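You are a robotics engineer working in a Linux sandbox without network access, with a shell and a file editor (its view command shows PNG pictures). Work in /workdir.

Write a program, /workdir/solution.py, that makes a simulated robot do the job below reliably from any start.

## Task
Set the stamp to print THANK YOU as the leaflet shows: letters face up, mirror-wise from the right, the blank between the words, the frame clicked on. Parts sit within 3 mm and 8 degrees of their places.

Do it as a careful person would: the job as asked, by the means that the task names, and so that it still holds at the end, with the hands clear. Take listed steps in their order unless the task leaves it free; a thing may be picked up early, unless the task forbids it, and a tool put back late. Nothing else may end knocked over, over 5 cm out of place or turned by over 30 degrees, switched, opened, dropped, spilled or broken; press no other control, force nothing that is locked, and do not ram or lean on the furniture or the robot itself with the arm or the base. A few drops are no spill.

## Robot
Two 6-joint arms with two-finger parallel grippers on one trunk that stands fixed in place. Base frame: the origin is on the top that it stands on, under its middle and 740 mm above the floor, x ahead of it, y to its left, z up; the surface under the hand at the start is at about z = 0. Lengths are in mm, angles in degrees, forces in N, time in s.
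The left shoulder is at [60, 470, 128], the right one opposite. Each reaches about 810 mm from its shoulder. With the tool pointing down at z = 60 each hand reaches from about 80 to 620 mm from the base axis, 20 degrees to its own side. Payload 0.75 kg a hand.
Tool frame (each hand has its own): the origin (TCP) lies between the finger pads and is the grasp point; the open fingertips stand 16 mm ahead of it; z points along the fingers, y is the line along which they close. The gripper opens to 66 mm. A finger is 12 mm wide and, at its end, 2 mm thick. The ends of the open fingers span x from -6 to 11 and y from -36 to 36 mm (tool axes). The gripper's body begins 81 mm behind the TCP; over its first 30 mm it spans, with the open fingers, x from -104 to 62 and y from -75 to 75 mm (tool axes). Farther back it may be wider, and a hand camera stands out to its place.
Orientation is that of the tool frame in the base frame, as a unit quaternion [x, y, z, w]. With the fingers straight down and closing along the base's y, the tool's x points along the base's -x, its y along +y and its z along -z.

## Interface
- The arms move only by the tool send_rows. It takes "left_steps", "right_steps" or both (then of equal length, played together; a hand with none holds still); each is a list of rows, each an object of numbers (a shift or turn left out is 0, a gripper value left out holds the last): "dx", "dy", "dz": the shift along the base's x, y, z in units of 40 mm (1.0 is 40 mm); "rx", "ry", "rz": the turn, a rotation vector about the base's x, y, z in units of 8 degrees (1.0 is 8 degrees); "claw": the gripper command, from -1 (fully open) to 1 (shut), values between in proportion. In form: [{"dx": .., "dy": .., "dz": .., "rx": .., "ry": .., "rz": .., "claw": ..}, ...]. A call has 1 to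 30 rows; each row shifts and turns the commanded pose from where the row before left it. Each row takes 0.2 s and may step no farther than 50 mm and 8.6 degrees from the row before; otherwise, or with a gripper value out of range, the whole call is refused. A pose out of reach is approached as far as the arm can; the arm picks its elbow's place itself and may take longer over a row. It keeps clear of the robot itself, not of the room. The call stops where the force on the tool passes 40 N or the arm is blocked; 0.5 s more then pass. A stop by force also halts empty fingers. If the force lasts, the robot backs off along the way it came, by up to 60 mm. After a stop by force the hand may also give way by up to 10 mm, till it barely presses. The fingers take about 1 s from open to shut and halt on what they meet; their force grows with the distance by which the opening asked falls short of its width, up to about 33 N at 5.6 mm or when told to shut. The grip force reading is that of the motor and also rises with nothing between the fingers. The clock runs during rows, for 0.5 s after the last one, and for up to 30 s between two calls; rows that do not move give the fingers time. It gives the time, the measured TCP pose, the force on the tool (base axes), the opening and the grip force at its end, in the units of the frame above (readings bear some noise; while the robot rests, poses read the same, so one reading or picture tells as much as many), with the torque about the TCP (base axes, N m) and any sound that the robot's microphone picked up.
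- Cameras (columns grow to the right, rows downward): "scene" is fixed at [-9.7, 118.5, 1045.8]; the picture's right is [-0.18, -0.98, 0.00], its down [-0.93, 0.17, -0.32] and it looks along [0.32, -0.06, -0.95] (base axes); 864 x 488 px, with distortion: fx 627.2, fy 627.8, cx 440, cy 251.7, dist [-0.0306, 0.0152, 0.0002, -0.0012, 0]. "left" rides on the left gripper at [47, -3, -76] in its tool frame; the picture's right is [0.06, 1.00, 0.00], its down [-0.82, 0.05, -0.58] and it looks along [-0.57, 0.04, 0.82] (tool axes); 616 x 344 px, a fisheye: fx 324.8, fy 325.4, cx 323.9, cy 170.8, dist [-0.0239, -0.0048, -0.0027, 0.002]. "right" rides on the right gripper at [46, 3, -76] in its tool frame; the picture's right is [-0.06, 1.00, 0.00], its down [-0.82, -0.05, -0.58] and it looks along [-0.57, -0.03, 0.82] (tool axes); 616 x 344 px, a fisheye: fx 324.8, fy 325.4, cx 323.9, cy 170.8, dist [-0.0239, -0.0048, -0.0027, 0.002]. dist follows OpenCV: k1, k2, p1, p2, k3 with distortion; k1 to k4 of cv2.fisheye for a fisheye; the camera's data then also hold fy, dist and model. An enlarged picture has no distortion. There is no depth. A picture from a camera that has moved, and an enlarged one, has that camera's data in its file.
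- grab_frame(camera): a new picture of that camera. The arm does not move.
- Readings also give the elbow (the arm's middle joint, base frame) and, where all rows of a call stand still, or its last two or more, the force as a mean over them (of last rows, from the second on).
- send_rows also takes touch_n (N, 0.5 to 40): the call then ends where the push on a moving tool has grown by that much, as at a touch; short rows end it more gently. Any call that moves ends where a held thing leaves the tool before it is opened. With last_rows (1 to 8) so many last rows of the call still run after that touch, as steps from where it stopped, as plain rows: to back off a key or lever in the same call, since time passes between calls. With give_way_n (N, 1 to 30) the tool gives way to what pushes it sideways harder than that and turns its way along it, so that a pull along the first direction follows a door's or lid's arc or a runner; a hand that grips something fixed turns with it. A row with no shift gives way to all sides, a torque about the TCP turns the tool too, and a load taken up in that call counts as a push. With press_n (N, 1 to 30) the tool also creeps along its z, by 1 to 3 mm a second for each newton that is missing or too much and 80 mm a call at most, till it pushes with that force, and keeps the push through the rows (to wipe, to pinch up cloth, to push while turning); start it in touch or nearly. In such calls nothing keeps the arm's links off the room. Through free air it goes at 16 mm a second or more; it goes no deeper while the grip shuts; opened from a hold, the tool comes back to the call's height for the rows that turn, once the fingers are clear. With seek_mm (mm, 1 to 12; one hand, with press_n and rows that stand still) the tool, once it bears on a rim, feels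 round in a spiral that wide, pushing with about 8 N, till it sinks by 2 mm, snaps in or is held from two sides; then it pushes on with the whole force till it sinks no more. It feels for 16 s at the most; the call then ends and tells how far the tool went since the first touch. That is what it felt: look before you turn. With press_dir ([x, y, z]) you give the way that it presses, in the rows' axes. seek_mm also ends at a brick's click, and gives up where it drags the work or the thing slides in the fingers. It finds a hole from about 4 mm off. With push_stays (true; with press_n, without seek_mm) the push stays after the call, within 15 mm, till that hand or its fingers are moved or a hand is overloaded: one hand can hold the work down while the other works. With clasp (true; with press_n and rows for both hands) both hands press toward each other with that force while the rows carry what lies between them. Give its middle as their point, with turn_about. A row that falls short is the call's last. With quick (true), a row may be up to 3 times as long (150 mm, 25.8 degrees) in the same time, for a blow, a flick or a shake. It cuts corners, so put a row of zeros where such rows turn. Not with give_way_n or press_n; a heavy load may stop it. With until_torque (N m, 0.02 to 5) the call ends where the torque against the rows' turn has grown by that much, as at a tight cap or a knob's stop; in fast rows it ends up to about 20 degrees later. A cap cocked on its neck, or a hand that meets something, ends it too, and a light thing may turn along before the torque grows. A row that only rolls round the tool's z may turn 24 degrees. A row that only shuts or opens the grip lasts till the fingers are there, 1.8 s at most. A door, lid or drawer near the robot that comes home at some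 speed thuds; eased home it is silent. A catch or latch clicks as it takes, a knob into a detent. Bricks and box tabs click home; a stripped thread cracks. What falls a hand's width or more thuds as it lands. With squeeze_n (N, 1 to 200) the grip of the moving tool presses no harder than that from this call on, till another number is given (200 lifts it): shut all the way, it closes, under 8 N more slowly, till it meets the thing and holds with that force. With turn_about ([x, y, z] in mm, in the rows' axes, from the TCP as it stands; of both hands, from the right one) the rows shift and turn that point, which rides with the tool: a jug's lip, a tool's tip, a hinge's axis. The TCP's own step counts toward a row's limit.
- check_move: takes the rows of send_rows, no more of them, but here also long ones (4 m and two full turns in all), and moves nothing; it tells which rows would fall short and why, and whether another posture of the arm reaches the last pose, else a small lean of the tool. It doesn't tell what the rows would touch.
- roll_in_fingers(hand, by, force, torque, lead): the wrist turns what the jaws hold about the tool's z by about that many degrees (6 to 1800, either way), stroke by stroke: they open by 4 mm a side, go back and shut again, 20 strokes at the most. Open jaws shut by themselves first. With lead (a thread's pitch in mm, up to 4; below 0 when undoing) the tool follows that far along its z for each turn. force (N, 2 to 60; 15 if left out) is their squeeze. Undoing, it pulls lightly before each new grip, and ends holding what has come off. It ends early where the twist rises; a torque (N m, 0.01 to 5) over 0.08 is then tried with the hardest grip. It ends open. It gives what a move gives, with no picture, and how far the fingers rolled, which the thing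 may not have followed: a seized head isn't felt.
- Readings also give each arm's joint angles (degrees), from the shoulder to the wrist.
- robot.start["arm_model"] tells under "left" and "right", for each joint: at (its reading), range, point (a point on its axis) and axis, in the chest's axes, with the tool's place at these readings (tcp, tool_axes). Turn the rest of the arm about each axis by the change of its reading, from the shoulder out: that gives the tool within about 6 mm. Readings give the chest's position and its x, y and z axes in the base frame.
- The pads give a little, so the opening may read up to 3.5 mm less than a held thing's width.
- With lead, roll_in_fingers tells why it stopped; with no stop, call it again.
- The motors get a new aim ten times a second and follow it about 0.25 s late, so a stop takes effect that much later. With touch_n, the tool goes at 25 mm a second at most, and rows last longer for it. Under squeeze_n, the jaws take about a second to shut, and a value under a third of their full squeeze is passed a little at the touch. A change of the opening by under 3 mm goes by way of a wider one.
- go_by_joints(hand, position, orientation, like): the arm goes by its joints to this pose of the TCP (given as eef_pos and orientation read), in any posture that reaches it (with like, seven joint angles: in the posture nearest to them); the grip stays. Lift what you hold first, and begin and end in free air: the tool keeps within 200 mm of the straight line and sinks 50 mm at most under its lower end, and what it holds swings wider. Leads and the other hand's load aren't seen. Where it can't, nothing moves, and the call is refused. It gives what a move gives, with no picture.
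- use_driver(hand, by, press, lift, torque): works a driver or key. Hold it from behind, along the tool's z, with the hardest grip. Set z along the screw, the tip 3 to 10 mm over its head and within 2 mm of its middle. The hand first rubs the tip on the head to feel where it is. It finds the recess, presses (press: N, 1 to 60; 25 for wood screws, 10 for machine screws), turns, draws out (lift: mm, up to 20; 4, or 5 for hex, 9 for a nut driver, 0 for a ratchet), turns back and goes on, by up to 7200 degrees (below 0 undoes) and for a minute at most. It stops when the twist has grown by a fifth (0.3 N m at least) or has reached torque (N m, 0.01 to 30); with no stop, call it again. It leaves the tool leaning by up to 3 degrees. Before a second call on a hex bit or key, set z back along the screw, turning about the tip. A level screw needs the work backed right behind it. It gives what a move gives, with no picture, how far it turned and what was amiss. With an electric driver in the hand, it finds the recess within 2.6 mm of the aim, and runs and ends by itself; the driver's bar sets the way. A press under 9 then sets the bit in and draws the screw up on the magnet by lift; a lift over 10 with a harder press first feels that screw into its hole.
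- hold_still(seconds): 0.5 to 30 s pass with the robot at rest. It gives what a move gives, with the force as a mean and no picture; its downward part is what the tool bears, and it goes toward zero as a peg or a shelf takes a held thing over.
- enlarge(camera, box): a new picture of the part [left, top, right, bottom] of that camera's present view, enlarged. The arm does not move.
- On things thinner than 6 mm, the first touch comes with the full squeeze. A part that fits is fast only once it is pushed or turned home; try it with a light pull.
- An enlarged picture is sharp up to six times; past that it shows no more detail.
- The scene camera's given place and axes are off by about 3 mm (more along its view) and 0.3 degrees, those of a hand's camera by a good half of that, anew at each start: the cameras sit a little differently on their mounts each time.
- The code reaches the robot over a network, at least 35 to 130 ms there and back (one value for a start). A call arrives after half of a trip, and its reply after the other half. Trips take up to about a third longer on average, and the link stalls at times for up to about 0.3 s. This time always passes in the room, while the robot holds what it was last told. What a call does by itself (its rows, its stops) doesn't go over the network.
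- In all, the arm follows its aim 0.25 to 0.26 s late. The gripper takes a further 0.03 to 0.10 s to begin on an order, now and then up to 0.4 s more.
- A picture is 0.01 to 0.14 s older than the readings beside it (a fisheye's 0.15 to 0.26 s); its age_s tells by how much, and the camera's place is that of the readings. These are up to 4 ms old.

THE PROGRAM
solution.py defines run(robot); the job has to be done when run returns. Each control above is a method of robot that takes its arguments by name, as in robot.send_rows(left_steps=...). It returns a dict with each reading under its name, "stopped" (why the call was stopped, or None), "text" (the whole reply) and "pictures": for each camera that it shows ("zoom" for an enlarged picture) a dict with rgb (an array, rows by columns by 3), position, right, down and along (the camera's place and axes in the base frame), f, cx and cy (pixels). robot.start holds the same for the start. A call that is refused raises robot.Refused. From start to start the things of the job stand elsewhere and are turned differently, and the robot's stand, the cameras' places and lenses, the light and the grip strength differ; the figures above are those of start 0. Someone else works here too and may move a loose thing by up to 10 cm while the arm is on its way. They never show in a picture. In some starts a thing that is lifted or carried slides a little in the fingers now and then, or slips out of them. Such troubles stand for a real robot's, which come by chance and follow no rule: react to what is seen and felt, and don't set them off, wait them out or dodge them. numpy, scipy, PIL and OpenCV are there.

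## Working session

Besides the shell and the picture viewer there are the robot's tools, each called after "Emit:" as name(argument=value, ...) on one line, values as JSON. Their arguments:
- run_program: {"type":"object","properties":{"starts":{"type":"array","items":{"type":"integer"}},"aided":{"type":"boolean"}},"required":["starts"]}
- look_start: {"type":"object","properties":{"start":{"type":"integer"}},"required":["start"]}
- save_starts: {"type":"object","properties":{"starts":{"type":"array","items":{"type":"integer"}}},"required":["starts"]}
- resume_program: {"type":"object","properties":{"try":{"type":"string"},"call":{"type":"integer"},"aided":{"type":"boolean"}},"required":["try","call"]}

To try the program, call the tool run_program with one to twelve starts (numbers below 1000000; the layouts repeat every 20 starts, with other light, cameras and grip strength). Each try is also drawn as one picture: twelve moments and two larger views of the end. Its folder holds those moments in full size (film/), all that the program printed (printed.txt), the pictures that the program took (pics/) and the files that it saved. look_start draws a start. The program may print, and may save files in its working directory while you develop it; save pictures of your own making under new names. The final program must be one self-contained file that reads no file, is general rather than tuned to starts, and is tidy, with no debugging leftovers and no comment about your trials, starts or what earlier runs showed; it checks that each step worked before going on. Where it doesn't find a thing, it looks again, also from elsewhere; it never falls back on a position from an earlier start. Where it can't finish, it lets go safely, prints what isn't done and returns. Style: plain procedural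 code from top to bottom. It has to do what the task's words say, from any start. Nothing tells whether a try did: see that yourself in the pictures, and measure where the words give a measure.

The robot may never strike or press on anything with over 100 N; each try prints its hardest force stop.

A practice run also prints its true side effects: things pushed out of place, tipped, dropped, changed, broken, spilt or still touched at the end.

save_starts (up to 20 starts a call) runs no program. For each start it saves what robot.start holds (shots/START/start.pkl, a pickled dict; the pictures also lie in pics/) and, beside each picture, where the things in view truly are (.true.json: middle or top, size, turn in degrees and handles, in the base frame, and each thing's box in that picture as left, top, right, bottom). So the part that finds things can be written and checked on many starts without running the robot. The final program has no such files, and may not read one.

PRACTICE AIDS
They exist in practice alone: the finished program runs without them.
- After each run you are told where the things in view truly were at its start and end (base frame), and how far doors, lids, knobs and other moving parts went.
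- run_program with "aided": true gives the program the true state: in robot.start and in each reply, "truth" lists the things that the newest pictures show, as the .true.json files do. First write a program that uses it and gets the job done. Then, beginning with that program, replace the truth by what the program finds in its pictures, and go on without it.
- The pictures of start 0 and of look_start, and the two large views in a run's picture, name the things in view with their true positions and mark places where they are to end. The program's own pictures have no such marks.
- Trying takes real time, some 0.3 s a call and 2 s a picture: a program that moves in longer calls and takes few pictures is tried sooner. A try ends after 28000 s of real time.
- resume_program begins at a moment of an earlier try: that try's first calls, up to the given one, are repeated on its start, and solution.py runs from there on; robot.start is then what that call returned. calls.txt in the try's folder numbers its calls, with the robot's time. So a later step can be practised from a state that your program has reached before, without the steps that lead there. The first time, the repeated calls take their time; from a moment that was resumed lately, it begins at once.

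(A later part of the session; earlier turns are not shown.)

```bash
cd /workdir; cat dev/src/30_vision.py
```

```text
# ---------------------------------------------------------------- fitting shapes to pictures

# How far a fit may shift along and turn about the base's x, y and z.
FREE = 10, 10, 10, 5, 5, 10
RESTING = 10, 10, .02, .02, .02, 10
LOOSE = 10, 10, 5, 20, 20, 20
PADDING = 130


def make_view(picture):
    axes = np.array([picture["right"], picture["down"], picture["along"]]).T
    return Record(camera=pose(picture["position"], Rotation.from_matrix(axes).as_matrix()),
                  image=picture["rgb"].astype(np.float32), blurred={}, maps={},
                  focal=picture["f"], centre=np.array([picture["cx"], picture["cy"]]),
                  masked=np.zeros(picture["rgb"].shape[:2], np.uint8), covers=[])


def project(view, points):
    local = (np.asarray(points) - view.camera[:3, 3]) @ view.camera[:3, :3]
    return view.focal * local[..., :2] / np.maximum(local[..., 2:], 1) + view.centre


def back_project(view, pixel, z):
    ray = view.camera[:3, :3] @ np.r_[(pixel - view.centre) / view.focal, 1]
    return view.camera[:3, 3] + ray * (z - view.camera[2, 3]) / ray[2]


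def pixels_per_mm(view, point):
    return view.focal / max(1, (point - view.camera[:3, 3]) @ view.camera[:3, 2])


def in_sight(view, points):
    """Which points lie in the picture, clear of the fingers and of the parts that cover them."""
    pixels = project(view, points)
    seen = ((pixels > 3) & (pixels < np.array(view.masked.shape[::-1]) - 4)).all(1)
    seen[seen] = view.masked[tuple(pixels[seen].astype(int).T[::-1])] == 0
    for part, T in view.covers:
        seen &= ~hidden(part, apply(inv(T), points), apply(inv(T), view.camera[:3, 3]))
    return seen


def masking(view, solids):
    """The view with these convex solids, each given by its corners, left out."""
    masked = view.masked.copy()
    for points in solids:
        outline = cv2.convexHull(project(view, points).astype(np.int32))
        cv2.fillConvexPoly(masked, outline, 1)
        cv2.polylines(masked, [outline], True, 1, 3)
    return Record(**{**vars(view), "masked": masked, "maps": {}, "covers": []})


def solids_of(part, T):
    return [apply(T, corners(*box)) for box in part.boxes]


def hidden(part, points, eye):
    rays = eye - points + 1e-9
    behind = np.zeros(len(points), bool)
    for low, high in part.boxes:
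        a, b = (low - points) / rays, (high - points) / rays
        behind |= np.maximum(np.minimum(a, b).max(1), 0) < np.minimum(np.maximum(a, b).min(1), 1)
    return behind


def visible_edges(view, part, T):
    """Where the part's edges should show: points, pixels, normals in the picture and weights."""
    eye = apply(inv(T), view.camera[:3, 3])
    place, along, face1, face2, radius, weight = np.split(part.edges, [3, 6, 9, 12, 13], axis=1)
    sight = (eye - place) / norm(eye - place, axis=1, keepdims=True)
    facing = np.sort([(face1 * sight).sum(1), (face2 * sight).sum(1)], axis=0)
    side = np.cross(along, sight)
    side *= np.sign((side * (face1 + face2)).sum(1, keepdims=True)) / (norm(side, axis=1, keepdims=True) + 1e-9)
    crease = facing[0] > .03
    local = place + radius * np.where(crease[:, None], (face1 + face2) * .707, side)
    keep = (facing[1] > .03) & ~(crease & (facing[0] < .12)) & ~hidden(part, local, eye)
    points = apply(T, local[keep])
    pixels = project(view, points)
    tangent = project(view, points + .1 * along[keep] @ T[:3, :3].T) - pixels
    normals = tangent[:, ::-1] * [1, -1] / (norm(tangent, axis=1, keepdims=True) + 1e-9)
    return points, pixels, normals, weight[keep, 0]


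def sample(image, pixels):
    pixels = pixels.astype(np.float32)
    return cv2.remap(image, pixels[..., 0], pixels[..., 1], cv2.INTER_LINEAR, borderMode=cv2.BORDER_REPLICATE)


def stress_colour(change):
    grey = change.mean(-1, keepdims=True)
    return (grey + 2 * (change - grey)) / np.sqrt(3)


def nearest_edges(view, pixels, normals, spread, scale):
    """For each pixel, how far along its normal the likeliest edge lies, and how distinct that is."""
    step = max(.7, spread / 4)
    reach = int(np.ceil(2.5 * spread / step))
    level = round(2 * np.log2(step)) if step > 1.2 else 0
    if level not in view.blurred:
        view.blurred[level] = cv2.GaussianBlur(view.image, (0, 0), .55 * 2 ** (level / 2)) if level else view.image
    offsets = np.arange(-reach - 1, reach + 2) * step
    line = pixels[:, None] + normals[:, None] * offsets[:, None]
    aside = normals[:, None, ::-1] * [1, -1] * scale
    colours = np.mean([sample(view.blurred[level], line + k * aside) for k in (-.5, -.25, 0, .25, .5)], axis=0)
    slope = norm(stress_colour(colours[:, 2:] - colours[:, :-2]), axis=2) / (colours.mean((1, 2))[:, None] + 25)
    clarity = slope ** 2 / (slope ** 2 + .05 ** 2)
    before, middle, after = slope[:, :-2], slope[:, 1:-1], slope[:, 2:]
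    offsets = offsets[2:-2]
    appeal = clarity[:, 1:-1] * middle ** .25 * (middle >= before) * (middle > after)
    appeal *= np.exp(-.5 * (offsets / spread) ** 2)
    best = np.arange(len(pixels)), appeal.argmax(1)
    bend = np.minimum(before[best] - 2 * middle[best] + after[best], -1e-6)
    fraction = np.clip(.5 * (before[best] - after[best]) / bend, -.5, .5)
    return offsets[best[1]] + step * fraction, clarity[:, 1:-1][best] * (appeal[best] > 0)


def fit(view, part, start, slack=FREE, first_spread=1.5):
    """Move a pose till the part's edges lie on the picture's. The score is the share of edges found."""
    T, prior = start, np.diag(1 / np.square(slack, dtype=float))
    eye, axes = view.camera[:3, 3], view.camera[:3, :3]
    for spread in np.geomspace(first_spread, .15, 7):
        points, pixels, normals, weights = visible_edges(view, part, T)
        seen = in_sight(view, points)
        if seen.sum() < 15:
            return Record(pose=start, score=0, share=0, evidence=0)
        points, pixels, normals, weights = points[seen], pixels[seen], normals[seen], weights[seen]
        scale = pixels_per_mm(view, points.mean(0))
        spread = max(1, spread * scale)
        offsets, clarity = nearest_edges(view, pixels, normals, spread, scale)
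        local = (points - eye) @ axes
        pull = np.c_[normals, -(normals * local[:, :2]).sum(1) / local[:, 2]] * view.focal / local[:, 2:] @ axes.T
        slopes = np.c_[pull, np.radians(np.cross(points - T[:3, 3], pull))]
        back, errors = difference(start, T), offsets
        for width in spread * np.array([1, 1, .5, .5, .5]):
            trust = weights * clarity / (1 + (errors / width) ** 2) ** 2 / (2 * spread ** 2)
            step = np.linalg.solve(slopes.T * trust @ slopes + prior, slopes.T @ (trust * offsets) + prior @ back)
            errors = offsets - slopes @ step
        T = moved(T, step)
    found = clarity * np.exp(-.5 * (errors / max(1, .15 * scale)) ** 2)
    return Record(pose=T, score=found @ weights / weights.sum(), share=seen.mean(), evidence=(found - .4) @ weights)


def edge_maps(view, zoom):
    """For each of twelve directions, how much each pixel of the shrunk picture looks like such an edge."""
    if zoom not in view.maps:
        small = cv2.resize(view.image, None, fx=zoom, fy=zoom, interpolation=cv2.INTER_AREA)
        small = cv2.GaussianBlur(small, (0, 0), .6)
        light = cv2.blur(small.mean(2), (7, 7))[..., None] + 25
        dx, dy = (stress_colour(cv2.Sobel(small, -1, *order) / 4 / light) for order in ((1, 0), (0, 1)))
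        power = (dx * dx + dy * dy).sum(2)
        strength = power / (power + .08 ** 2) * (cv2.dilate(cv2.resize(view.masked, small.shape[1::-1]), None) == 0)
        double = np.arctan2(2 * (dx * dy).sum(2), (dx * dx - dy * dy).sum(2))
        maps = [cv2.GaussianBlur(strength * (np.cos(off) + np.cos(2 * off)) / 2, (0, 0), .7)
                for off in (double - k * np.pi / 6 for k in range(12))]
        view.maps[zoom] = np.pad(np.float32(maps), ((0, 0), (PADDING, PADDING), (PADDING, PADDING)))
    return view.maps[zoom]


def slide_search(view, part, guesses, reach, detail=1.6, peaks=1):
    """Slide each guess up to reach mm over the picture, seen at detail px a mm; gives (score, pose), best first."""
    middle = np.mean([apply(T, part.edges[:, :3].mean(0)) for T in guesses], axis=0)
    scale = pixels_per_mm(view, middle)
    zoom = 2 ** (np.clip(round(3 * np.log2(detail / scale)), -15, 0) / 3)
    margin = min(int(reach * zoom * scale) + 2, PADDING // 2)
    windows = sliding_window_view(edge_maps(view, zoom), (2 * margin + 1,) * 2, axis=(1, 2))
    sparse = Record(edges=part.edges[::len(part.edges) // 400 + 1], boxes=part.boxes)
    found = []
    for T in guesses:
        _, pixels, normals, weights = visible_edges(view, sparse, T)
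        cells = np.round((pixels + .5) * zoom - .5).astype(int) + PADDING - margin
        near = ((cells >= 0) & (cells < windows.shape[2:0:-1])).all(1)
        if near.sum() < 15:
            continue
        directions = np.round(np.arctan2(normals[near, 1], normals[near, 0]) * 12 / np.pi).astype(int) % 12
        scores = np.tensordot(np.float32(weights[near] / weights.sum()),
                              windows[directions, cells[near, 1], cells[near, 0]], 1)
        for _ in range(peaks):
            _, score, _, cell = cv2.minMaxLoc(scores)
            place = back_project(view, project(view, middle) + (np.array(cell) - margin) / zoom, middle[2])
            found.append((score, pose(place - middle) @ T))
            cv2.circle(scores, cell, 6, -1, -1)
    return sorted(found, key=lambda hit: -hit[0])


def merit(found):
    return found.score * min(1, .5 + found.share)


def locate(view, part, guesses, reach, slack=FREE, tries=4, peaks=1, detail=1.6):
    """The best fit of the part near any of the guesses."""
    starts = slide_search(view, part, guesses, reach, detail, peaks)[:tries]
    fits = [fit(view, part, T, slack, 2.4 / detail) for _, T in starts]
    return max(fits, key=merit, default=Record(pose=guesses[0], score=0, share=0, evidence=0))


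def read_letter(view, T):
    """The letter on a block at this pose, the pose with that letter's "up", and how clear the reading is."""
    sight = apply(inv(T), view.camera[:3, 3]) - LETTER_HEIGHT * EZ
    sight /= norm(sight)
    x, y = np.meshgrid(*[np.arange(-37, 38) / 5] * 2)
    face = apply(T, np.dstack([x, y, np.full(x.shape, LETTER_HEIGHT)]))
    if sight[2] < .3 or in_sight(view, face[10:-10:5, 10:-10:5].reshape(-1, 3)).mean() < .9:
        return None, T, 0
    sharpness = pixels_per_mm(view, T[:3, 3]) * sight[2]
    patch = sample(view.image, project(view, face))[..., 0]
    dark, light = np.percentile(patch[16:-16, 16:-16], (8, 92))
    if dark > .72 * light:
        return "blank", T, min(1, sharpness / 3)
    ranking = []
    for letter, yaw in product(GLYPHS, range(0, 360, 90 if T[2, 2] > .9 else 180)):
        stencil = np.zeros((59, 59), np.uint8)
        for depth in (0, .55, 1.1):
            outlines = [line @ turn(yaw * EZ)[:2, :2].T + depth * sight[:2] / sight[2] for line in GLYPHS[letter]]
            stencil |= cv2.fillPoly(stencil * 0, [np.int32(16 * (5 * line + 29)) for line in outlines], 255, 8, 4)
        stencil = cv2.GaussianBlur(-stencil.astype(np.float32), (0, 0), .8 + 3 / sharpness)
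        ranking.append((cv2.matchTemplate(patch, stencil, cv2.TM_CCOEFF_NORMED).max(), letter, yaw))
    likeness, letter, yaw = max(ranking)
    rival = max(other for other, name, _ in ranking if name != letter)
    clarity = float(np.clip(min((likeness - .5) / .3, (likeness - rival) / .08, sharpness / 1.5), 0, 1))
    return (letter, T @ spin(yaw * EZ), clarity) if clarity > .15 else (None, T, 0)
```

```bash
cd /workdir; cat dev/src/40_motion.py dev/src/45_plan.py
```

```text
# ---------------------------------------------------------------- moving the arms
# The joints trail their command by a sag plus or minus a slack, and their readings are off by
# a bias. Sag and slack are learnt from the readings, the bias from the hand camera.

JOINTS = [0, 1, 3, 4, 5, 6]
DOWN = np.diag([-1., 1, -1])
FULL_OPENING = 66.0
WRIST_TO_TOOL = 199.7
LONGEST_STRETCH = 597.0
CARRY_HEIGHT = 66.0


class Mishap(Exception):
    """A move was stopped, or a thing is not where it should be."""


def make_arm(start, hand):
    model = start["arm_model"][hand]
    at, limits, points, axes = (np.array(model[key], float)[JOINTS] for key in ("at", "range", "point", "axis"))
    chest = pose(start["chest position"], Rotation.from_matrix(np.transpose(start["chest axes"])).as_matrix())
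    tool = pose(model["tcp"], Rotation.from_matrix(np.transpose(model["tool_axes"])).as_matrix())
    arm = Record(hand=hand, side=1 if hand == "left" else -1, at=at, limits=limits,
                 points=apply(chest, points), axes=axes / norm(axes, axis=1, keepdims=True) @ chest[:3, :3].T,
                 tool=chest @ tool, bias=np.zeros(6), doubt=np.diag(np.square([1.2, 1.2, 1.2, 4, 4, 4])),
                 sag=np.array([0, -1, -.5, 0, -.15, 0]), slack=np.array([.33, .65, .5, .1, .15, .25]),
                 load=None, held=None, grip=None)
    take_reading(arm, start)
    arm.mount = inv(forward(arm, arm.joints)[0]) @ make_view(start["pictures"][hand]).camera
    return arm


def forward(arm, joints):
    """The tool's pose at these joint angles, and its change per degree of each joint."""
    T, points, axes = np.eye(4), [], []
    for point, axis, change in zip(arm.points, arm.axes, joints - arm.at):
        points.append(apply(T, point))
        axes.append(T[:3, :3] @ axis)
        rotation = turn(axis * change)
        T = T @ pose(point - rotation @ point, rotation)
    T = T @ arm.tool
    return T, np.c_[np.radians(np.cross(axes, T[:3, 3] - np.array(points))), axes].T


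def inverse(arm, T, joints):
    for _ in range(25):
        now, slopes = forward(arm, joints)
        step = np.linalg.solve(slopes, difference(T, now))
        joints = joints + step * min(1, 25 / (abs(step).max() + 1e-9))
        if abs(step).max() < .01:
            break
    return joints


def wrist(T):
    return T[:3, 3] - WRIST_TO_TOOL * T[:3, 2]


def stretch(arm, T):
    return norm(wrist(T) - arm.points[1])


def posture(arm, T, margin=0):
    """The true joint angles that hold the tool at T with the elbow up, or None."""
    if stretch(arm, T) > LONGEST_STRETCH:
        return None
    out = wrist(T) - arm.points[1]
    joints = np.array([-np.degrees(np.arctan2(out[1], out[0])), 30, 60, 0, 90, 0])
    joints[5] = -heading(inv(forward(arm, joints)[0]) @ T)
    joints = (inverse(arm, T, joints) + 180) % 360 - 180
    inside = (abs(joints - arm.bias - arm.limits.mean(1)) < np.ptp(arm.limits, axis=1) / 2 - margin).all()
    return joints if inside and norm(difference(T, forward(arm, joints)[0])) < .1 else None


def take_reading(arm, reply):
    """The joint angles are rounded more coarsely than the tool's place, which refines them."""
    joints = np.array(reply[arm.hand + "_joint angles"])[JOINTS]
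    T, slopes = forward(arm, joints)
    arm.joints = joints + np.linalg.pinv(slopes[:3]) @ (reply[arm.hand + "_eef_pos"] - T[:3, 3])
    arm.opening = reply[arm.hand + "_gripper_width"]


def tool_pose(arm):
    return forward(arm, arm.joints + arm.bias)[0]


def go_home(job, arm):
    """Go out of the scene camera's view by an absolute order, which makes the commanded pose known."""
    arm.command = home(arm)
    quaternion = Rotation.from_matrix(arm.command[:3, :3]).as_quat()
    take_reading(arm, job.robot.go_by_joints(hand=arm.hand, position=arm.command[:3, 3].tolist(),
                                             orientation=quaternion.tolist()))


def home(arm):
    return pose(arm.points[1] + [220, 20 * arm.side, 130], DOWN)


def send(job, arm, aims, opening=None, rest=0, **options):
    """Command these poses one after the other, then rest for some rows."""
    rows = []
    for aim in aims:
        step = difference(aim, arm.command)
        count = int(max(norm(step[:3]) / 49, norm(step[3:]) / 8.4)) + 1
        rows += [step / count / [40, 40, 40, 8, 8, 8]] * count
        arm.command = aim
    rows = [dict(zip(("dx", "dy", "dz", "rx", "ry", "rz"), map(float, row))) for row in rows + [np.zeros(6)] * rest]
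    if opening is not None:
        rows[0]["claw"] = float(1 - 2 * opening / FULL_OPENING)
    for first in range(0, len(rows), 30):
        reply = job.robot.send_rows(**{arm.hand + "_steps": rows[first:first + 30]}, **options)
        take_reading(arm, reply)
        job.clicked |= "snap" in reply["text"]
        if reply["stopped"]:
            arm.command = forward(arm, arm.joints)[0]
            raise Mishap(reply["stopped"])


def follow(job, arm, path, free=True, **options):
    """Lead the joints through these true angles; in free air, learn how they trail."""
    joints, way, aims = arm.joints, np.zeros(6), []
    lead = inverse(arm, arm.command, joints) - joints
    for target in path:
        target = target - arm.bias
        moving = abs(target - joints) > .02
        way = np.where(moving, np.sign(target - joints), way)
        lead = np.where(moving, arm.sag + way * arm.slack, lead)
        joints = np.where(moving, target, joints)
        aims.append(forward(arm, joints + lead)[0])
    send(job, arm, aims, **options)
    if free:
        short = np.clip(joints - arm.joints, -.5, .5) * abs(way)
        arm.sag = arm.sag + .4 * short
        arm.slack = np.clip(arm.slack + .2 * way * short, .05, 1.2)


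def within_reach(arm, T):
    out = wrist(T) - arm.points[1]
    return pose(out * min(0, LONGEST_STRETCH / norm(out) - 1)) @ T


def line(arm, joints, goal, stride):
    """Joint angles along the straight way from a posture to a pose nearby."""
    start, path = forward(arm, joints)[0], []
    step = difference(goal, start)
    count = int(max(norm(step[:3]) / stride, norm(step[3:]) / 6)) + 1
    for share in np.arange(1, count + 1) / count:
        joints = inverse(arm, within_reach(arm, moved(start, step * share)), joints)
        path.append(joints)
    return path


def glide(job, arm, *goals, stride=20, **options):
    path = [arm.joints + arm.bias]
    for goal in goals:
        path += line(arm, path[-1], goal, stride)
    follow(job, arm, path[1:], **options)


def steer(job, arm, goals, **options):
    """Bring the held part to these poses by turning the wrist, which has little slack, and sinking."""
    tool, joints, path = tool_pose(arm), arm.joints + arm.bias, []
    for goal in goals:
        pivot = pose(wrist(tool))
        twist = difference(goal, tool @ arm.held)[5]
        tool = pivot @ spin(twist * EZ) @ inv(pivot) @ tool
        place = (tool @ arm.held)[:3, 3]
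        tilt = np.degrees(np.cross(EZ, goal[:3, 3] - place) / (place[2] - pivot[2, 3]))
        tool = pivot @ spin(tilt) @ inv(pivot) @ tool
        tool = raised(tool, goal[2, 3] - (tool @ arm.held)[2, 3])
        joints = inverse(arm, within_reach(arm, tool), joints)
        path.append(joints)
    follow(job, arm, path, **options)


def sweep(arm, start, goal):
    """Joint angles between two postures: the tool goes straight and turns as the joints do."""
    a, b = forward(arm, start)[0], forward(arm, goal)[0]
    turns = [forward(arm, start + (goal - start) * share)[0] for share in np.linspace(0, 1, 5)]
    turning = sum(norm(difference(x, y)[3:]) for x, y in zip(turns, turns[1:]))
    count = int(max(norm(b[:3, 3] - a[:3, 3]) / 38, turning / 7.5)) + 1
    path = []
    for share in np.arange(1, count + 1) / count:
        joints = start + (goal - start) * share
        T = pose(a[:3, 3] + (b[:3, 3] - a[:3, 3]) * share, forward(arm, joints)[0][:3, :3])
        path.append(inverse(arm, within_reach(arm, T), joints))
    return path


def climb(arm, joints, pull):
    """Joint angles from a posture up to the carrying height, and then some way toward the open table."""
    T = forward(arm, joints)[0]
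    lowest = apply(T, hand_points(30)[:, :3])[:, 2].min()
    if arm.load:
        lowest = min(lowest, apply(T @ arm.held, corners_of(arm.load))[:, 2].min())
    path = [joints]
    if lowest < CARRY_HEIGHT - 3:
        T = raised(T, CARRY_HEIGHT - lowest)
        path += line(arm, joints, T, 26)
    if pull:
        toward = np.r_[(260, 200 * arm.side) - T[:2, 3], 0]
        path += line(arm, path[-1], pose(toward * min(1, pull / norm(toward))) @ T, 38)
    return path


def travel(job, arm, goal, **options):
    """Go to a pose by way of the carrying height, turning where there is room; the other arm makes way."""
    if job.busy not in (None, arm):
        park(job, job.busy)
    job.busy, end = arm, posture(arm, goal)
    if end is None:
        raise Mishap("a pose is out of reach")
    walls, routes = obstacles(job, arm.load), []
    for pull in (0, 60, 120, 200):
        out, back = climb(arm, arm.joints + arm.bias, pull), climb(arm, end, pull)
        across = sweep(arm, out[-1], back[-1])
        gap = min(clearance(walls, forward(arm, joints)[0], 40) for joints in across)
        routes.append((gap, out[1:] + across + back[-2::-1]))
        if gap > 6:
            break
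    follow(job, arm, max(routes, key=lambda route: route[0])[1], **options)


def park(job, arm):
    travel(job, arm, home(arm), opening=None if arm.load else FULL_OPENING)
    job.busy = None


def hand_view(job, arm, points, margin=15):
    """An enlarged picture of the hand camera around these points, with the fingers masked."""
    lens = job.robot.start["pictures"][arm.hand]
    local = apply(inv(tool_pose(arm) @ arm.mount), points)
    aside = norm(local[:, :2], axis=1, keepdims=True) + 1e-9
    pixels = lens["f"] * np.arctan2(aside, local[:, 2:]) * local[:, :2] / aside + [lens["cx"], lens["cy"]]
    size = np.array(lens["rgb"].shape[1::-1])
    side = np.clip(np.ptp(pixels, axis=0).max() + 2 * margin * lens["f"] / np.median(local[:, 2]), 110, size[1])
    low = np.clip((pixels.min(0) + pixels.max(0) - side) / 2, 0, size - side)
    box = [int(value) for value in (*low, *(low + side))]
    view = make_view(job.robot.enlarge(camera=arm.hand, box=box)["pictures"]["zoom"])
    arm.joints = inverse(arm, view.camera @ inv(arm.mount), arm.joints)
    view.camera = tool_pose(arm) @ arm.mount
    for side in (1, -1):
        inner = arm.opening / 2 + 1
        finger = np.vstack([corners((-2.5, inner, 16), (9.5, inner + 3, 16)),
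                            corners((-19, inner + 2, -60), (28, inner + 30, -60))]) * [1, side, 1]
        outline = cv2.convexHull(project(view, apply(tool_pose(arm), finger)).astype(np.int32))
        cv2.fillConvexPoly(view.masked, outline, 1)
    return view


def calibrate_mount(job, arm):
    """Find where the hand camera truly sits from how it sees the open fingers."""
    part = fingers_shape(arm.opening)
    view, tool = hand_view(job, arm, apply(tool_pose(arm), part.edges[:, :3])), tool_pose(arm)
    view.masked[:] = 0
    guesses = [pose(depth * view.camera[:3, 2]) @ tool for depth in (-8, -4, 0, 4, 8)]
    found = locate(view, part, guesses, 4, (4, 4, 4, .05, .05, .05))
    if found.score > .5:
        arm.mount = inv(found.pose) @ view.camera


def learn_bias(arm, seen, known, spread):
    """Update the joints' bias from a part seen at one pose and known to be at another.

    Gives the part's pose as seen with the new bias.
    """
    tool, slopes = forward(arm, arm.joints + arm.bias)
    slopes[:3] += np.radians(np.cross(slopes[3:].T, seen[:3, 3] - tool[:3, 3])).T
    arm.doubt = arm.doubt + np.diag(np.square([.1, .15, .15, .3, .3, .3]))
    gain = arm.doubt @ slopes.T @ inv(slopes @ arm.doubt @ slopes.T + np.diag(np.square(spread)))
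    arm.bias = arm.bias + gain @ difference(known, seen)
    arm.doubt = arm.doubt - gain @ slopes @ arm.doubt
    return tool_pose(arm) @ inv(tool) @ seen




# ---------------------------------------------------------------- choosing grips and places

WORK_AREA = (40, -410), (520, 410)
LOOK_BACK = pose((5, 0, -60))


def grid(step, area=WORK_AREA):
    axes = [np.linspace(a, b, 2 * int(np.ceil((b - a) / step)) + 1)[1::2] for a, b in zip(*area)]
    return np.array([(x, y, 0) for x, y in product(*axes)])


def board_margin(job, points):
    """How far inside the board's outline the points lie."""
    return (BOARD_BOX[1][:2] - abs(apply(inv(job.board), points)[..., :2])).min(-1)


def surface(job, point):
    return BOARD_HEIGHT if board_margin(job, point) > 0 else 0.


def lying_on(height, T, points=BLOCK_CORNERS):
    """The pose, lowered or lifted till the lowest of its points is at this height."""
    return raised(T, height - apply(T, points)[:, 2].min())


def known_parts(job, ignored=None):
    """The shapes and poses of the things that have been found."""
    things = [thing for thing in job.blocks + [job.frame] if thing is not None and thing is not ignored]
    parts = [(holder_shape(job.seated), job.holder), (leaflet_shape(), job.leaflet)]
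    return [part for part in parts if part[1] is not None] + [(shape_of(thing), thing.pose) for thing in things]


def obstacles(job, ignored=None, floor=True):
    """Boxes to keep out of. Beside the work area, nothing has been looked at, so the hands stay high there."""
    boxes = [(T, *box) for part, T in known_parts(job, ignored) + [(board_shape(), job.board)] for box in part.boxes]
    boxes += [(np.eye(4), (-45, -45, 0), (45, 45, 90)), (np.eye(4), (-25, -25, 0), (25, 25, 900))]
    if job.leaflet is not None:
        boxes.append((job.leaflet, (-216, 20, -60), (216, 311, 6)))
    for arm in job.arms:
        foot = pose(arm.points[1] * [1, 1, 0])
        boxes += [(foot, (-60, -60, 0), (60, 60, 165)), (foot, (-85, -85, 0), (85, 85, 20))]
        side = max([WORK_AREA[1][1]] + [arm.side * block.pose[1, 3] + 30 for block in job.blocks])
        boxes.append((pose((350, arm.side * (side + 200), 0)), (-160, -200, 0), (250, 200, 52)))
    if floor:
        boxes += [(np.eye(4), (-900, -900, -500), (900, 900, 0)), (job.board, *BOARD_BOX)]
    poses, lows, highs = (np.array(column, float) for column in zip(*boxes))
    return Record(into=inv(poses), middles=(lows + highs) / 2, halves=(highs - lows) / 2, efforts={})


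def distances(walls, points):
    local = points @ walls.into[:, :3, :3].transpose(0, 2, 1) + (walls.into[:, :3, 3] - walls.middles)[:, None]
    outside = np.maximum(abs(local) - walls.halves[:, None], 0)
    return np.sqrt(np.einsum("knj,knj->kn", outside, outside).min(0))


def clearance(walls, T, opening):
    points = hand_points(opening)
    return (distances(walls, apply(T, points[:, :3])) - points[:, 3]).min()


@cache
def block_grips():
    """Poses of the tool on a block. Only those that close along its y leave room for its neighbours."""
    grips = []
    for yaw, pitch, back in product((0, 90, 180, 270), range(-180, 180, 6), (0, 4)):
        across = yaw % 180 == 90
        height = 14 + 7 * np.cos(np.radians(pitch)) if across else 21
        if across or abs(pitch) <= 96:
            tool = pose(height * EZ, turn(yaw * EZ) @ turn(pitch * EY) @ DOWN) @ pose((-3, 0, -10.5 - back))
            grips.append(Record(pose=tool, opening=26, width=14, inserts=not across and abs(pitch) <= 24,
                                cost=2 * back + .3 * np.clip(pitch, 0, 24)))
    return grips


@cache
def frame_grips():
    return [Record(pose=pose((x, 0, -depth), turn(yaw * EZ) @ turn(pitch * EY) @ DOWN) @ pose((-3, 0, -16)),
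                   opening=54, width=39, inserts=True, cost=.4 * abs(x) + abs(pitch) + 4 * (7 - depth))
            for x, yaw, pitch, depth in product((0, -25, 25, -50, 50), (0, 180), (0, -12, 12, -22), (7, 4))]


def grips_of(thing):
    return frame_grips() if thing.name == "frame" else block_grips()


def at_carrying_height(T):
    return raised(T, max(0, CARRY_HEIGHT + 30 - T[2, 3]))


def strain(arm, T):
    """The cost of leaning the tool and of stretching the arm."""
    lean, reach = np.degrees(np.arccos(np.clip(-T[2, 2], -1, 1))), stretch(arm, at_carrying_height(T))
    if lean > 46 or reach > LONGEST_STRETCH - 5:
        return np.inf
    return lean / 3 + max(0, lean - 30) + .7 * max(0, reach - 550)


def hindrance(walls, arm, T, opening):
    """The cost of coming near other things with the tool at T or on its way there."""
    key = arm.hand, opening, T.round(2).tobytes()
    if key not in walls.efforts:
        gap = min(clearance(walls, way, opening) for way in (T, T @ pose(-20 * EZ), T @ LOOK_BACK, raised(T, 30)))
        possible = gap > .5 and all(posture(arm, way, 10) is not None for way in (T, at_carrying_height(T)))
        walls.efforts[key] = 30 / gap if possible else np.inf
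    return walls.efforts[key]


def cheapest(walls, options):
    """The best of the options (cost, arm, opening, tool poses, anything), with its whole cost; or None."""
    rough = [cost + sum(strain(arm, T) for T in poses) for cost, arm, _, poses, _ in options]
    lowest, best = np.inf, None
    for number in np.argsort(rough):
        cost = rough[number]
        if cost >= lowest:
            break
        _, arm, opening, poses, detail = options[number]
        for T in poses:
            cost += hindrance(walls, arm, T, opening) if cost < lowest else 0
        if cost < lowest:
            lowest, best = cost, Record(cost=cost, arm=arm, poses=poses, detail=detail)
    return best


def holds(job, thing, T, test=lambda grip: True):
    return [(arm, grip) for arm, grip in product(job.arms, grips_of(thing))
            if test(grip) and (T[2, :3] @ grip.pose[:3, 2]) < -.69 and strain(arm, T @ grip.pose) < np.inf]


def plan_insertion(job, walls, thing, T, seats):
    """The best way to take a thing that lies at T straight to one of its seats in the holder."""
    above = pose(4 * EZ) if thing.name == "frame" else np.eye(4)
    return cheapest(walls, [(grip.cost, arm, grip.opening, (T @ grip.pose, job.holder @ above @ goal @ grip.pose),
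                             Record(grip=grip, seat=goal))
                            for arm, grip in holds(job, thing, T, lambda grip: grip.inserts) for goal in seats])


def free_poses(job, thing, tilts):
    """Poses in which a thing could rest on clear and level ground."""
    walls, points = obstacles(job, thing, floor=False), corners_of(thing)
    outline, centring = shape_of(thing).edges[::12, :3], pose(-points.mean(0))
    places = grid(35, ((130, -260), (440, 260)))
    room = distances(walls, places + 20 * EZ)
    order = np.argsort(norm((places - [270, 0, 0]) * [.06, .12, 0], axis=1) - np.minimum(room, 75))
    chosen, poses = [], []
    for place in places[order]:
        if len(chosen) < 7 and all(norm(place - other) > 60 for other in chosen):
            fitting = []
            for tilt, yaw in product(tilts, range(0, 360, 30)):
                T = lying_on(surface(job, place), pose(place) @ spin(yaw * EZ) @ spin(tilt) @ centring, points)
                margins = board_margin(job, apply(T, outline))
                if (margins.min() > 10 or margins.max() < -14) and distances(walls, apply(T, outline)).min() > 14:
                    fitting.append(T)
            poses += fitting
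            chosen += [place] * bool(fitting)
    return poses


def release_pose(thing, rest, held):
    """The tool's pose for setting a thing down; a block is left tipped, to right itself, where that saves lean."""
    tool, points = rest @ inv(held), corners_of(thing)
    lean = np.degrees(np.arctan2(tool[2, 0], -tool[2, 2]))
    tip = np.sign(lean) * np.clip(abs(lean) - 32, 0, 16)
    middle = pose(apply(rest, points.mean(0)))
    tool = middle @ spin(-tip * tool[:3, 1]) @ inv(middle) @ tool
    tips = corners((-3, -10, 18), (9, 10, 18))
    return lying_on(apply(rest, points)[:, 2].min(), tool, np.vstack([apply(held, points), tips])), abs(tip)


def plan_transfer(job, walls, thing, targets):
    """The best way to set a thing down in one of the targets (cost of going on from there, pose)."""
    options = []
    for arm, grip in holds(job, thing, thing.pose):
        for cost, rest in targets:
            if rest[2, :3] @ grip.pose[:3, 2] < -.46:
                tool, tip = release_pose(thing, rest, inv(grip.pose))
                options.append((cost + tip + grip.cost, arm, grip.opening, (thing.pose @ grip.pose, tool),
                                Record(grip=grip, seat=None, rest=rest)))
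    return cheapest(walls, options)


def plan_move(job, thing, seats):
    """Straight to the seat if that is easy; else by way of a free place, standing or, failing that, lying."""
    walls = obstacles(job, thing)
    direct = plan_insertion(job, walls, thing, thing.pose, seats)
    if direct and direct.cost < 65:
        return direct
    onward = [(plan_insertion(job, walls, thing, T, seats), T) for T in free_poses(job, thing, RESTING_TILTS[:1])]
    targets = [(25 + plan.cost if seats else 0, T) for plan, T in onward if plan or not seats]
    plans = [plan for plan in (direct, plan_transfer(job, walls, thing, targets)) if plan]
    if plans or thing.name == "frame":
        return min(plans, key=lambda plan: plan.cost, default=None)
    targets = []
    for T in free_poses(job, thing, RESTING_TILTS[1:5])[::5]:
        righting = holds(job, thing, T, lambda grip: grip.pose[2, 2] < -.5)
        plan = cheapest(walls, [(0, arm, grip.opening, (T @ grip.pose,), None) for arm, grip in righting])
        targets += [(plan.cost, T)] if plan else []
    return plan_transfer(job, walls, thing, targets)


def plan_look(job, point, distance, arms, facing=EZ, along=None):
    """A pose from which a hand camera sees a point, if it can be from the side that faces a direction."""
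    options = []
    for arm, yaw, pitch in product(arms, range(0, 360, 30), (-42, -28, -14, 0, 14)):
        T = pose(point, turn(yaw * EZ) @ turn(pitch * EY) @ DOWN) @ pose((.36 * distance - 20, 0, -distance))
        cost = 2 * max(0, angle((T @ arm.mount)[:3, 3] - point, facing) - 45) + 15 * (arm is not job.busy)
        cost += .05 * norm(difference(T, tool_pose(arm))[3:])
        if along is not None:
            cost += 30 * abs(T[:3, 1] @ along)
        options.append((cost, arm, FULL_OPENING, (T,), None))
    return cheapest(obstacles(job), options)
```

```bash
cd /workdir; cat dev/src/50_survey.py
```

```text
# ---------------------------------------------------------------- finding the things

LEAFLET_AREA = (400, -300), (700, 300)
BLOCK_COUNT = len(WORD) + len(SPARES)


def headings(place, rest, yaws):
    return [pose(place) @ spin(yaw * EZ) @ rest for yaw in yaws]


def turned(T, yaws):
    return [moved(T, np.r_[0, 0, 0, yaw * EZ]) for yaw in yaws]


def middle_of(T):
    return apply(T, BLOCK_MIDDLE)


def resting_poses(place):
    """The ways in which a block can rest on a place, leaving out those that look alike."""
    return [T for tilt, stop in ((0 * EX, 180), (90 * EY, 360), (101 * EX, 360))
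            for T in headings(place, lying_on(0, spin(tilt) @ pose(-BLOCK_MIDDLE)), range(0, stop, 15))]


def any_poses(middle):
    """Poses of a block, turned every way about its middle."""
    tilts = [(0, 0), (180, 0)] + list(product(range(26, 180, 32), range(0, 180, 45))) + [(90, 0)]
    return [T for tilt, roll in tilts
            for T in headings(middle, spin(tilt * EY) @ spin(roll * EZ) @ pose(-BLOCK_MIDDLE), range(0, 360, 20))]


def contrasts(view, part, T):
    """From -1 to 1 for each pair of points across a large part's border: how well their colours suit it; 0 if unseen."""
    inside, outside = apply(T, part.border.inside), apply(T, part.border.outside)
    levels = np.log(sample(view.image, project(view, [inside, outside])) + 10) @ part.border.tone
    return np.tanh((levels[0] - levels[1] - part.border.least) / .15) * in_sight(view, inside) * in_sight(view, outside)


def stands_out(view, part, T):
    return contrasts(view, part, T).mean()


def search(view, part, rest, detail, places, yaws=range(0, 360, 5)):
    """The best fit of a large part that rests near any of the places."""
    def best(hits, count):
        return [T for _, T in sorted(hits, key=lambda hit: -hit[0] - .2 * stands_out(view, part, hit[1]))[:count]]

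    hits = [hit for place in places for hit in slide_search(view, part, headings(place, rest, yaws), 65, detail)[:4]]
    for count, spacing, zoom in ((50, 1.5, 1), (16, .7, 2)):
        hits = [hit for T in best(hits, count) for hit in
                slide_search(view, part, turned(T, spacing * np.arange(-2, 3)), 8 / zoom / detail, zoom * detail)[:1]]
    fits = [fit(view, part, T, RESTING, 1.2 / detail) for T in best(hits, 8)]
    return max(fits, key=lambda found: merit(found) + .5 * stands_out(view, part, found.pose),
               default=Record(pose=rest, score=0, share=0))


def refine(view, part, T, reach, slack=FREE, yaws=(0,)):
    """Fit a large part near a pose, from several heights and once more from the best fit."""
    guesses = [raised(guess, height) for guess in turned(T, yaws) for height in (-reach / 2, 0, reach / 2)]
    found = locate(view, part, guesses, reach, slack, 5, 1, min(1.6, 12 / reach))
    rolled = [found.pose @ spin(roll * EX) for roll in (-2.5, 0, 2.5)]
    return max([found] + [fit(view, part, start, slack) for start in rolled], key=merit)


def is_wooden(view, T):
    red, green, blue = sample(view.image, project(view, apply(T, corners((-4, -4, 5), (4, 4, 22))))[None])[0].mean(0)
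    return red > 1.05 * green and red > 1.12 * blue


def gap_in_view(view, A, B):
    """How far apart two blocks seem in a picture, in mm."""
    return norm(project(view, middle_of(A)) - project(view, middle_of(B))) / pixels_per_mm(view, middle_of(A))


def identify(view, starts, slack):
    """Fit a block from some guesses and read its letter."""
    readings = []
    for found in sorted((fit(view, block_shape(None), T, slack, 2) for T in starts), key=merit)[-3:]:
        name, T, clarity = read_letter(view, found.pose)
        plain = None
        if clarity < .3 or name == "blank":
            plain = fit(view, block_shape("blank"), found.pose, slack)
            found = max(found, plain, key=merit)
        else:
            found = fit(view, block_shape(name), T, slack)
        name, T, clarity = read_letter(view, found.pose)
        if name == "blank" and found is not plain:
            clarity *= .3
        score = merit(found) + .08 * clarity * (name != "blank") + .04 * T[2, 2]
        readings.append(Record(pose=T, name=name, clarity=clarity, score=score, share=found.share, checked=False))
    return max(readings, key=lambda block: block.score)


def find_blocks(view, guesses, reach, slack):
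    """The blocks near these groups of guessed poses."""
    hits = [hit for group in guesses for hit in slide_search(view, block_shape(None), group, reach, 1.1, 2)]
    heaps, blocks = [], []
    for score, T in sorted((hit for hit in hits if hit[0] > .2), key=lambda hit: -hit[0])[:800]:
        heap = next((heap for heap in heaps if gap_in_view(view, heap[0], T) < 10), None)
        if heap is not None:
            heap.append(T)
        elif score > .26 and is_wooden(view, T) and in_sight(view, apply(T, BLOCK_CORNERS)).mean() > .25:
            heaps.append([T])
    for heap in heaps:
        if all(gap_in_view(view, block.pose, heap[0]) > 14 for block in blocks if block.score > .75):
            standing = [T for T in heap[5:] if T[2, 2] > .9]
            blocks.append(identify(view, heap[:5] + standing[:2], slack))
    return distinct(view, [block for block in blocks if block.score > .7 and is_wooden(view, block.pose)])


def distinct(view, blocks):
    kept = []
    for block in sorted(blocks, key=lambda block: -block.score * (1 + block.share)):
        if all(gap_in_view(view, other.pose, block.pose) > 12 for other in kept):
            kept.append(block)
    return kept


def hide_behind_parts(job, view):
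    """Leave out of a block's fit what the larger things and the seated letters cover."""
    view.covers = [(part, T) for part, T in known_parts(job) if all(T is not block.pose for block in job.blocks)]


def blocks_in(job, view, thorough):
    """All loose blocks in a picture; a thorough search also takes in those that lie on the holder or the frame."""
    hide_behind_parts(job, view)
    places = np.array([place + surface(job, place) * EZ for place in grid(60)])
    pixels, edge = project(view, places), 35 * np.array([[pixels_per_mm(view, place)] for place in places])
    shown = ((pixels > -edge) & (pixels < view.masked.shape[::-1] + edge)).all(1) & (edge[:, 0] < 300)
    blocks = find_blocks(view, [resting_poses(place) for place in places[shown]], 33, RESTING)
    for T in (job.holder, job.frame and job.frame.pose) if thorough else ():
        if T is not None:
            tops = apply(T, [(x, 0, 12) for x in (-80, -27, 27, 80)])
            blocks += find_blocks(view, [any_poses(top) for top in tops[in_sight(view, tops + 20 * EZ)]], 30, LOOSE)
    return unseated(job, view, blocks)


def unseated(job, view, blocks):
    return [block for block in blocks
            if all(gap_in_view(view, job.holder @ seat(index), block.pose) > 9 for index in job.seated)]


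def nearer_way_round(T, other):
    return min(T, T @ spin(180 * EZ), key=lambda way: norm(difference(way, other)[3:]))


def note_block(job, block):
    """Enter a block in the list, in place of what was known of it."""
    for old in list(job.blocks):
        near = norm(middle_of(old.pose) - middle_of(block.pose)) < 13
        if near and old.clarity > block.clarity and angle(old.pose[:3, 2], block.pose[:3, 2]) < 25:
            block.name, block.clarity, block.pose = old.name, old.clarity, nearer_way_round(block.pose, old.pose)
        if near or (old.name == block.name and block.clarity > .8):
            job.blocks = [other for other in job.blocks if other is not old]
    job.blocks.append(block)


def scene_view(job, low, high):
    """An enlarged part of the scene camera's picture."""
    size = np.array(job.scene.masked.shape[::-1])
    box = [int(value) for value in (*np.clip(low, 0, size - 40), *np.clip(high, 40, size))]
    view = make_view(job.robot.enlarge(camera="scene", box=box)["pictures"]["zoom"])
    view.camera = job.levelling @ view.camera
    return view


def scene_closeup(job, part, T):
    pixels = project(job.scene, apply(T, part.edges[:, :3]))
    return scene_view(job, pixels.min(0) - 20, pixels.max(0) + 20)


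def scene_tiles(job):
    """Enlarged pictures that cover the work area."""
    places = grid(30)
    places = places[in_sight(job.scene, places)]
    pixels, scale = project(job.scene, places), pixels_per_mm(job.scene, places.mean(0))
    size = np.array(job.scene.masked.shape[::-1]) * max(scale / 2.1, 1 / 6)
    overlap = 40 * scale
    low, high = pixels.min(0) - overlap / 2, pixels.max(0) + overlap / 2
    counts = np.maximum(np.ceil((high - low - overlap) / (size - overlap)), 1).astype(int)
    for corner in product(*map(np.linspace, low, high - size, counts)):
        if (abs(pixels - corner - size / 2) < size / 2 - overlap / 2).all(1).any():
            yield scene_view(job, corner, corner + size)


def level_scene(job):
    """Find the board, and correct the scene camera's pose so that the board lies flat on the table."""
    whole = scene_view(job, (0, 0), job.scene.masked.shape[::-1])
    found = search(whole, board_shape(), pose(BOARD_HEIGHT * EZ), .15, grid(110), range(0, 180, 4))
    found = fit(scene_closeup(job, board_shape(), found.pose), board_shape(), found.pose, (8, 8, 8, .3, .3, 1), 6)
    job.board = pose((*found.pose[:2, 3], BOARD_HEIGHT), turn(heading(found.pose) * EZ))
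    if found.score > .5:
        job.levelling = job.board @ inv(found.pose)


def find_leaflet(job, view):
    found = search(view, leaflet_shape(), spin(60 * EX), .15, grid(110, LEAFLET_AREA), range(-130, -49, 4))
    if merit(found) > .45 and stands_out(view, leaflet_shape(), found.pose) > .15:
        job.leaflet = found.pose


def find_large(view, part, height, places, closeup):
    """The pose of the holder or the frame, or None."""
    rough = search(view, part, pose(height * EZ), .3, places)
    view = closeup(part, rough.pose)
    found = refine(view, part, rough.pose, 12, yaws=(-2, 0, 2))
    return found.pose if merit(found) > .68 and (not part.border or stands_out(view, part, found.pose) > .2) else None


def find_holder_and_frame(job, view, places, closeup):
    if job.holder is None:
        job.holder = find_large(view, holder_shape(job.seated), HOLDER_HEIGHT + 7, places, closeup)
    for height in (BOARD_HEIGHT + BATTEN_HEIGHT + FRAME_THICKNESS, 50):
        if job.frame is None:
            T = find_large(view, frame_shape(), height, places, closeup)
            job.frame = None if T is None else Record(name="frame", pose=T)


def survey(job, thorough):
    """Find the things with the scene camera; the arms are out of its way."""
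    whole = scene_view(job, (0, 0), job.scene.masked.shape[::-1])
    find_leaflet(job, whole)
    job.holder = None
    if not any(arm.load is job.frame for arm in job.arms if arm.load):
        job.frame = None
    find_holder_and_frame(job, whole, grid(110), lambda part, T: scene_closeup(job, part, T))
    if job.holder is not None or not job.seated:
        blocks = [block for view in scene_tiles(job) for block in blocks_in(job, view, thorough)]
        for block in distinct(job.scene, blocks)[::-1]:
            note_block(job, block)
    places = grid(150)
    spots = places[:, None] + grid(30, ((-75, -75), (75, 75)))
    hide_behind_parts(job, whole)
    brightness = sample(whole.image, project(whole, spots)).mean(2)
    open_to_view = in_sight(whole, spots.reshape(-1, 3)).reshape(brightness.shape)
    open_to_view &= brightness > .55 * np.median(brightness)
    promise = 400 * open_to_view.mean(1) if job.last_seen is None else norm(places - job.last_seen, axis=1)
    job.unsearched = list(places[np.argsort(promise)])
```

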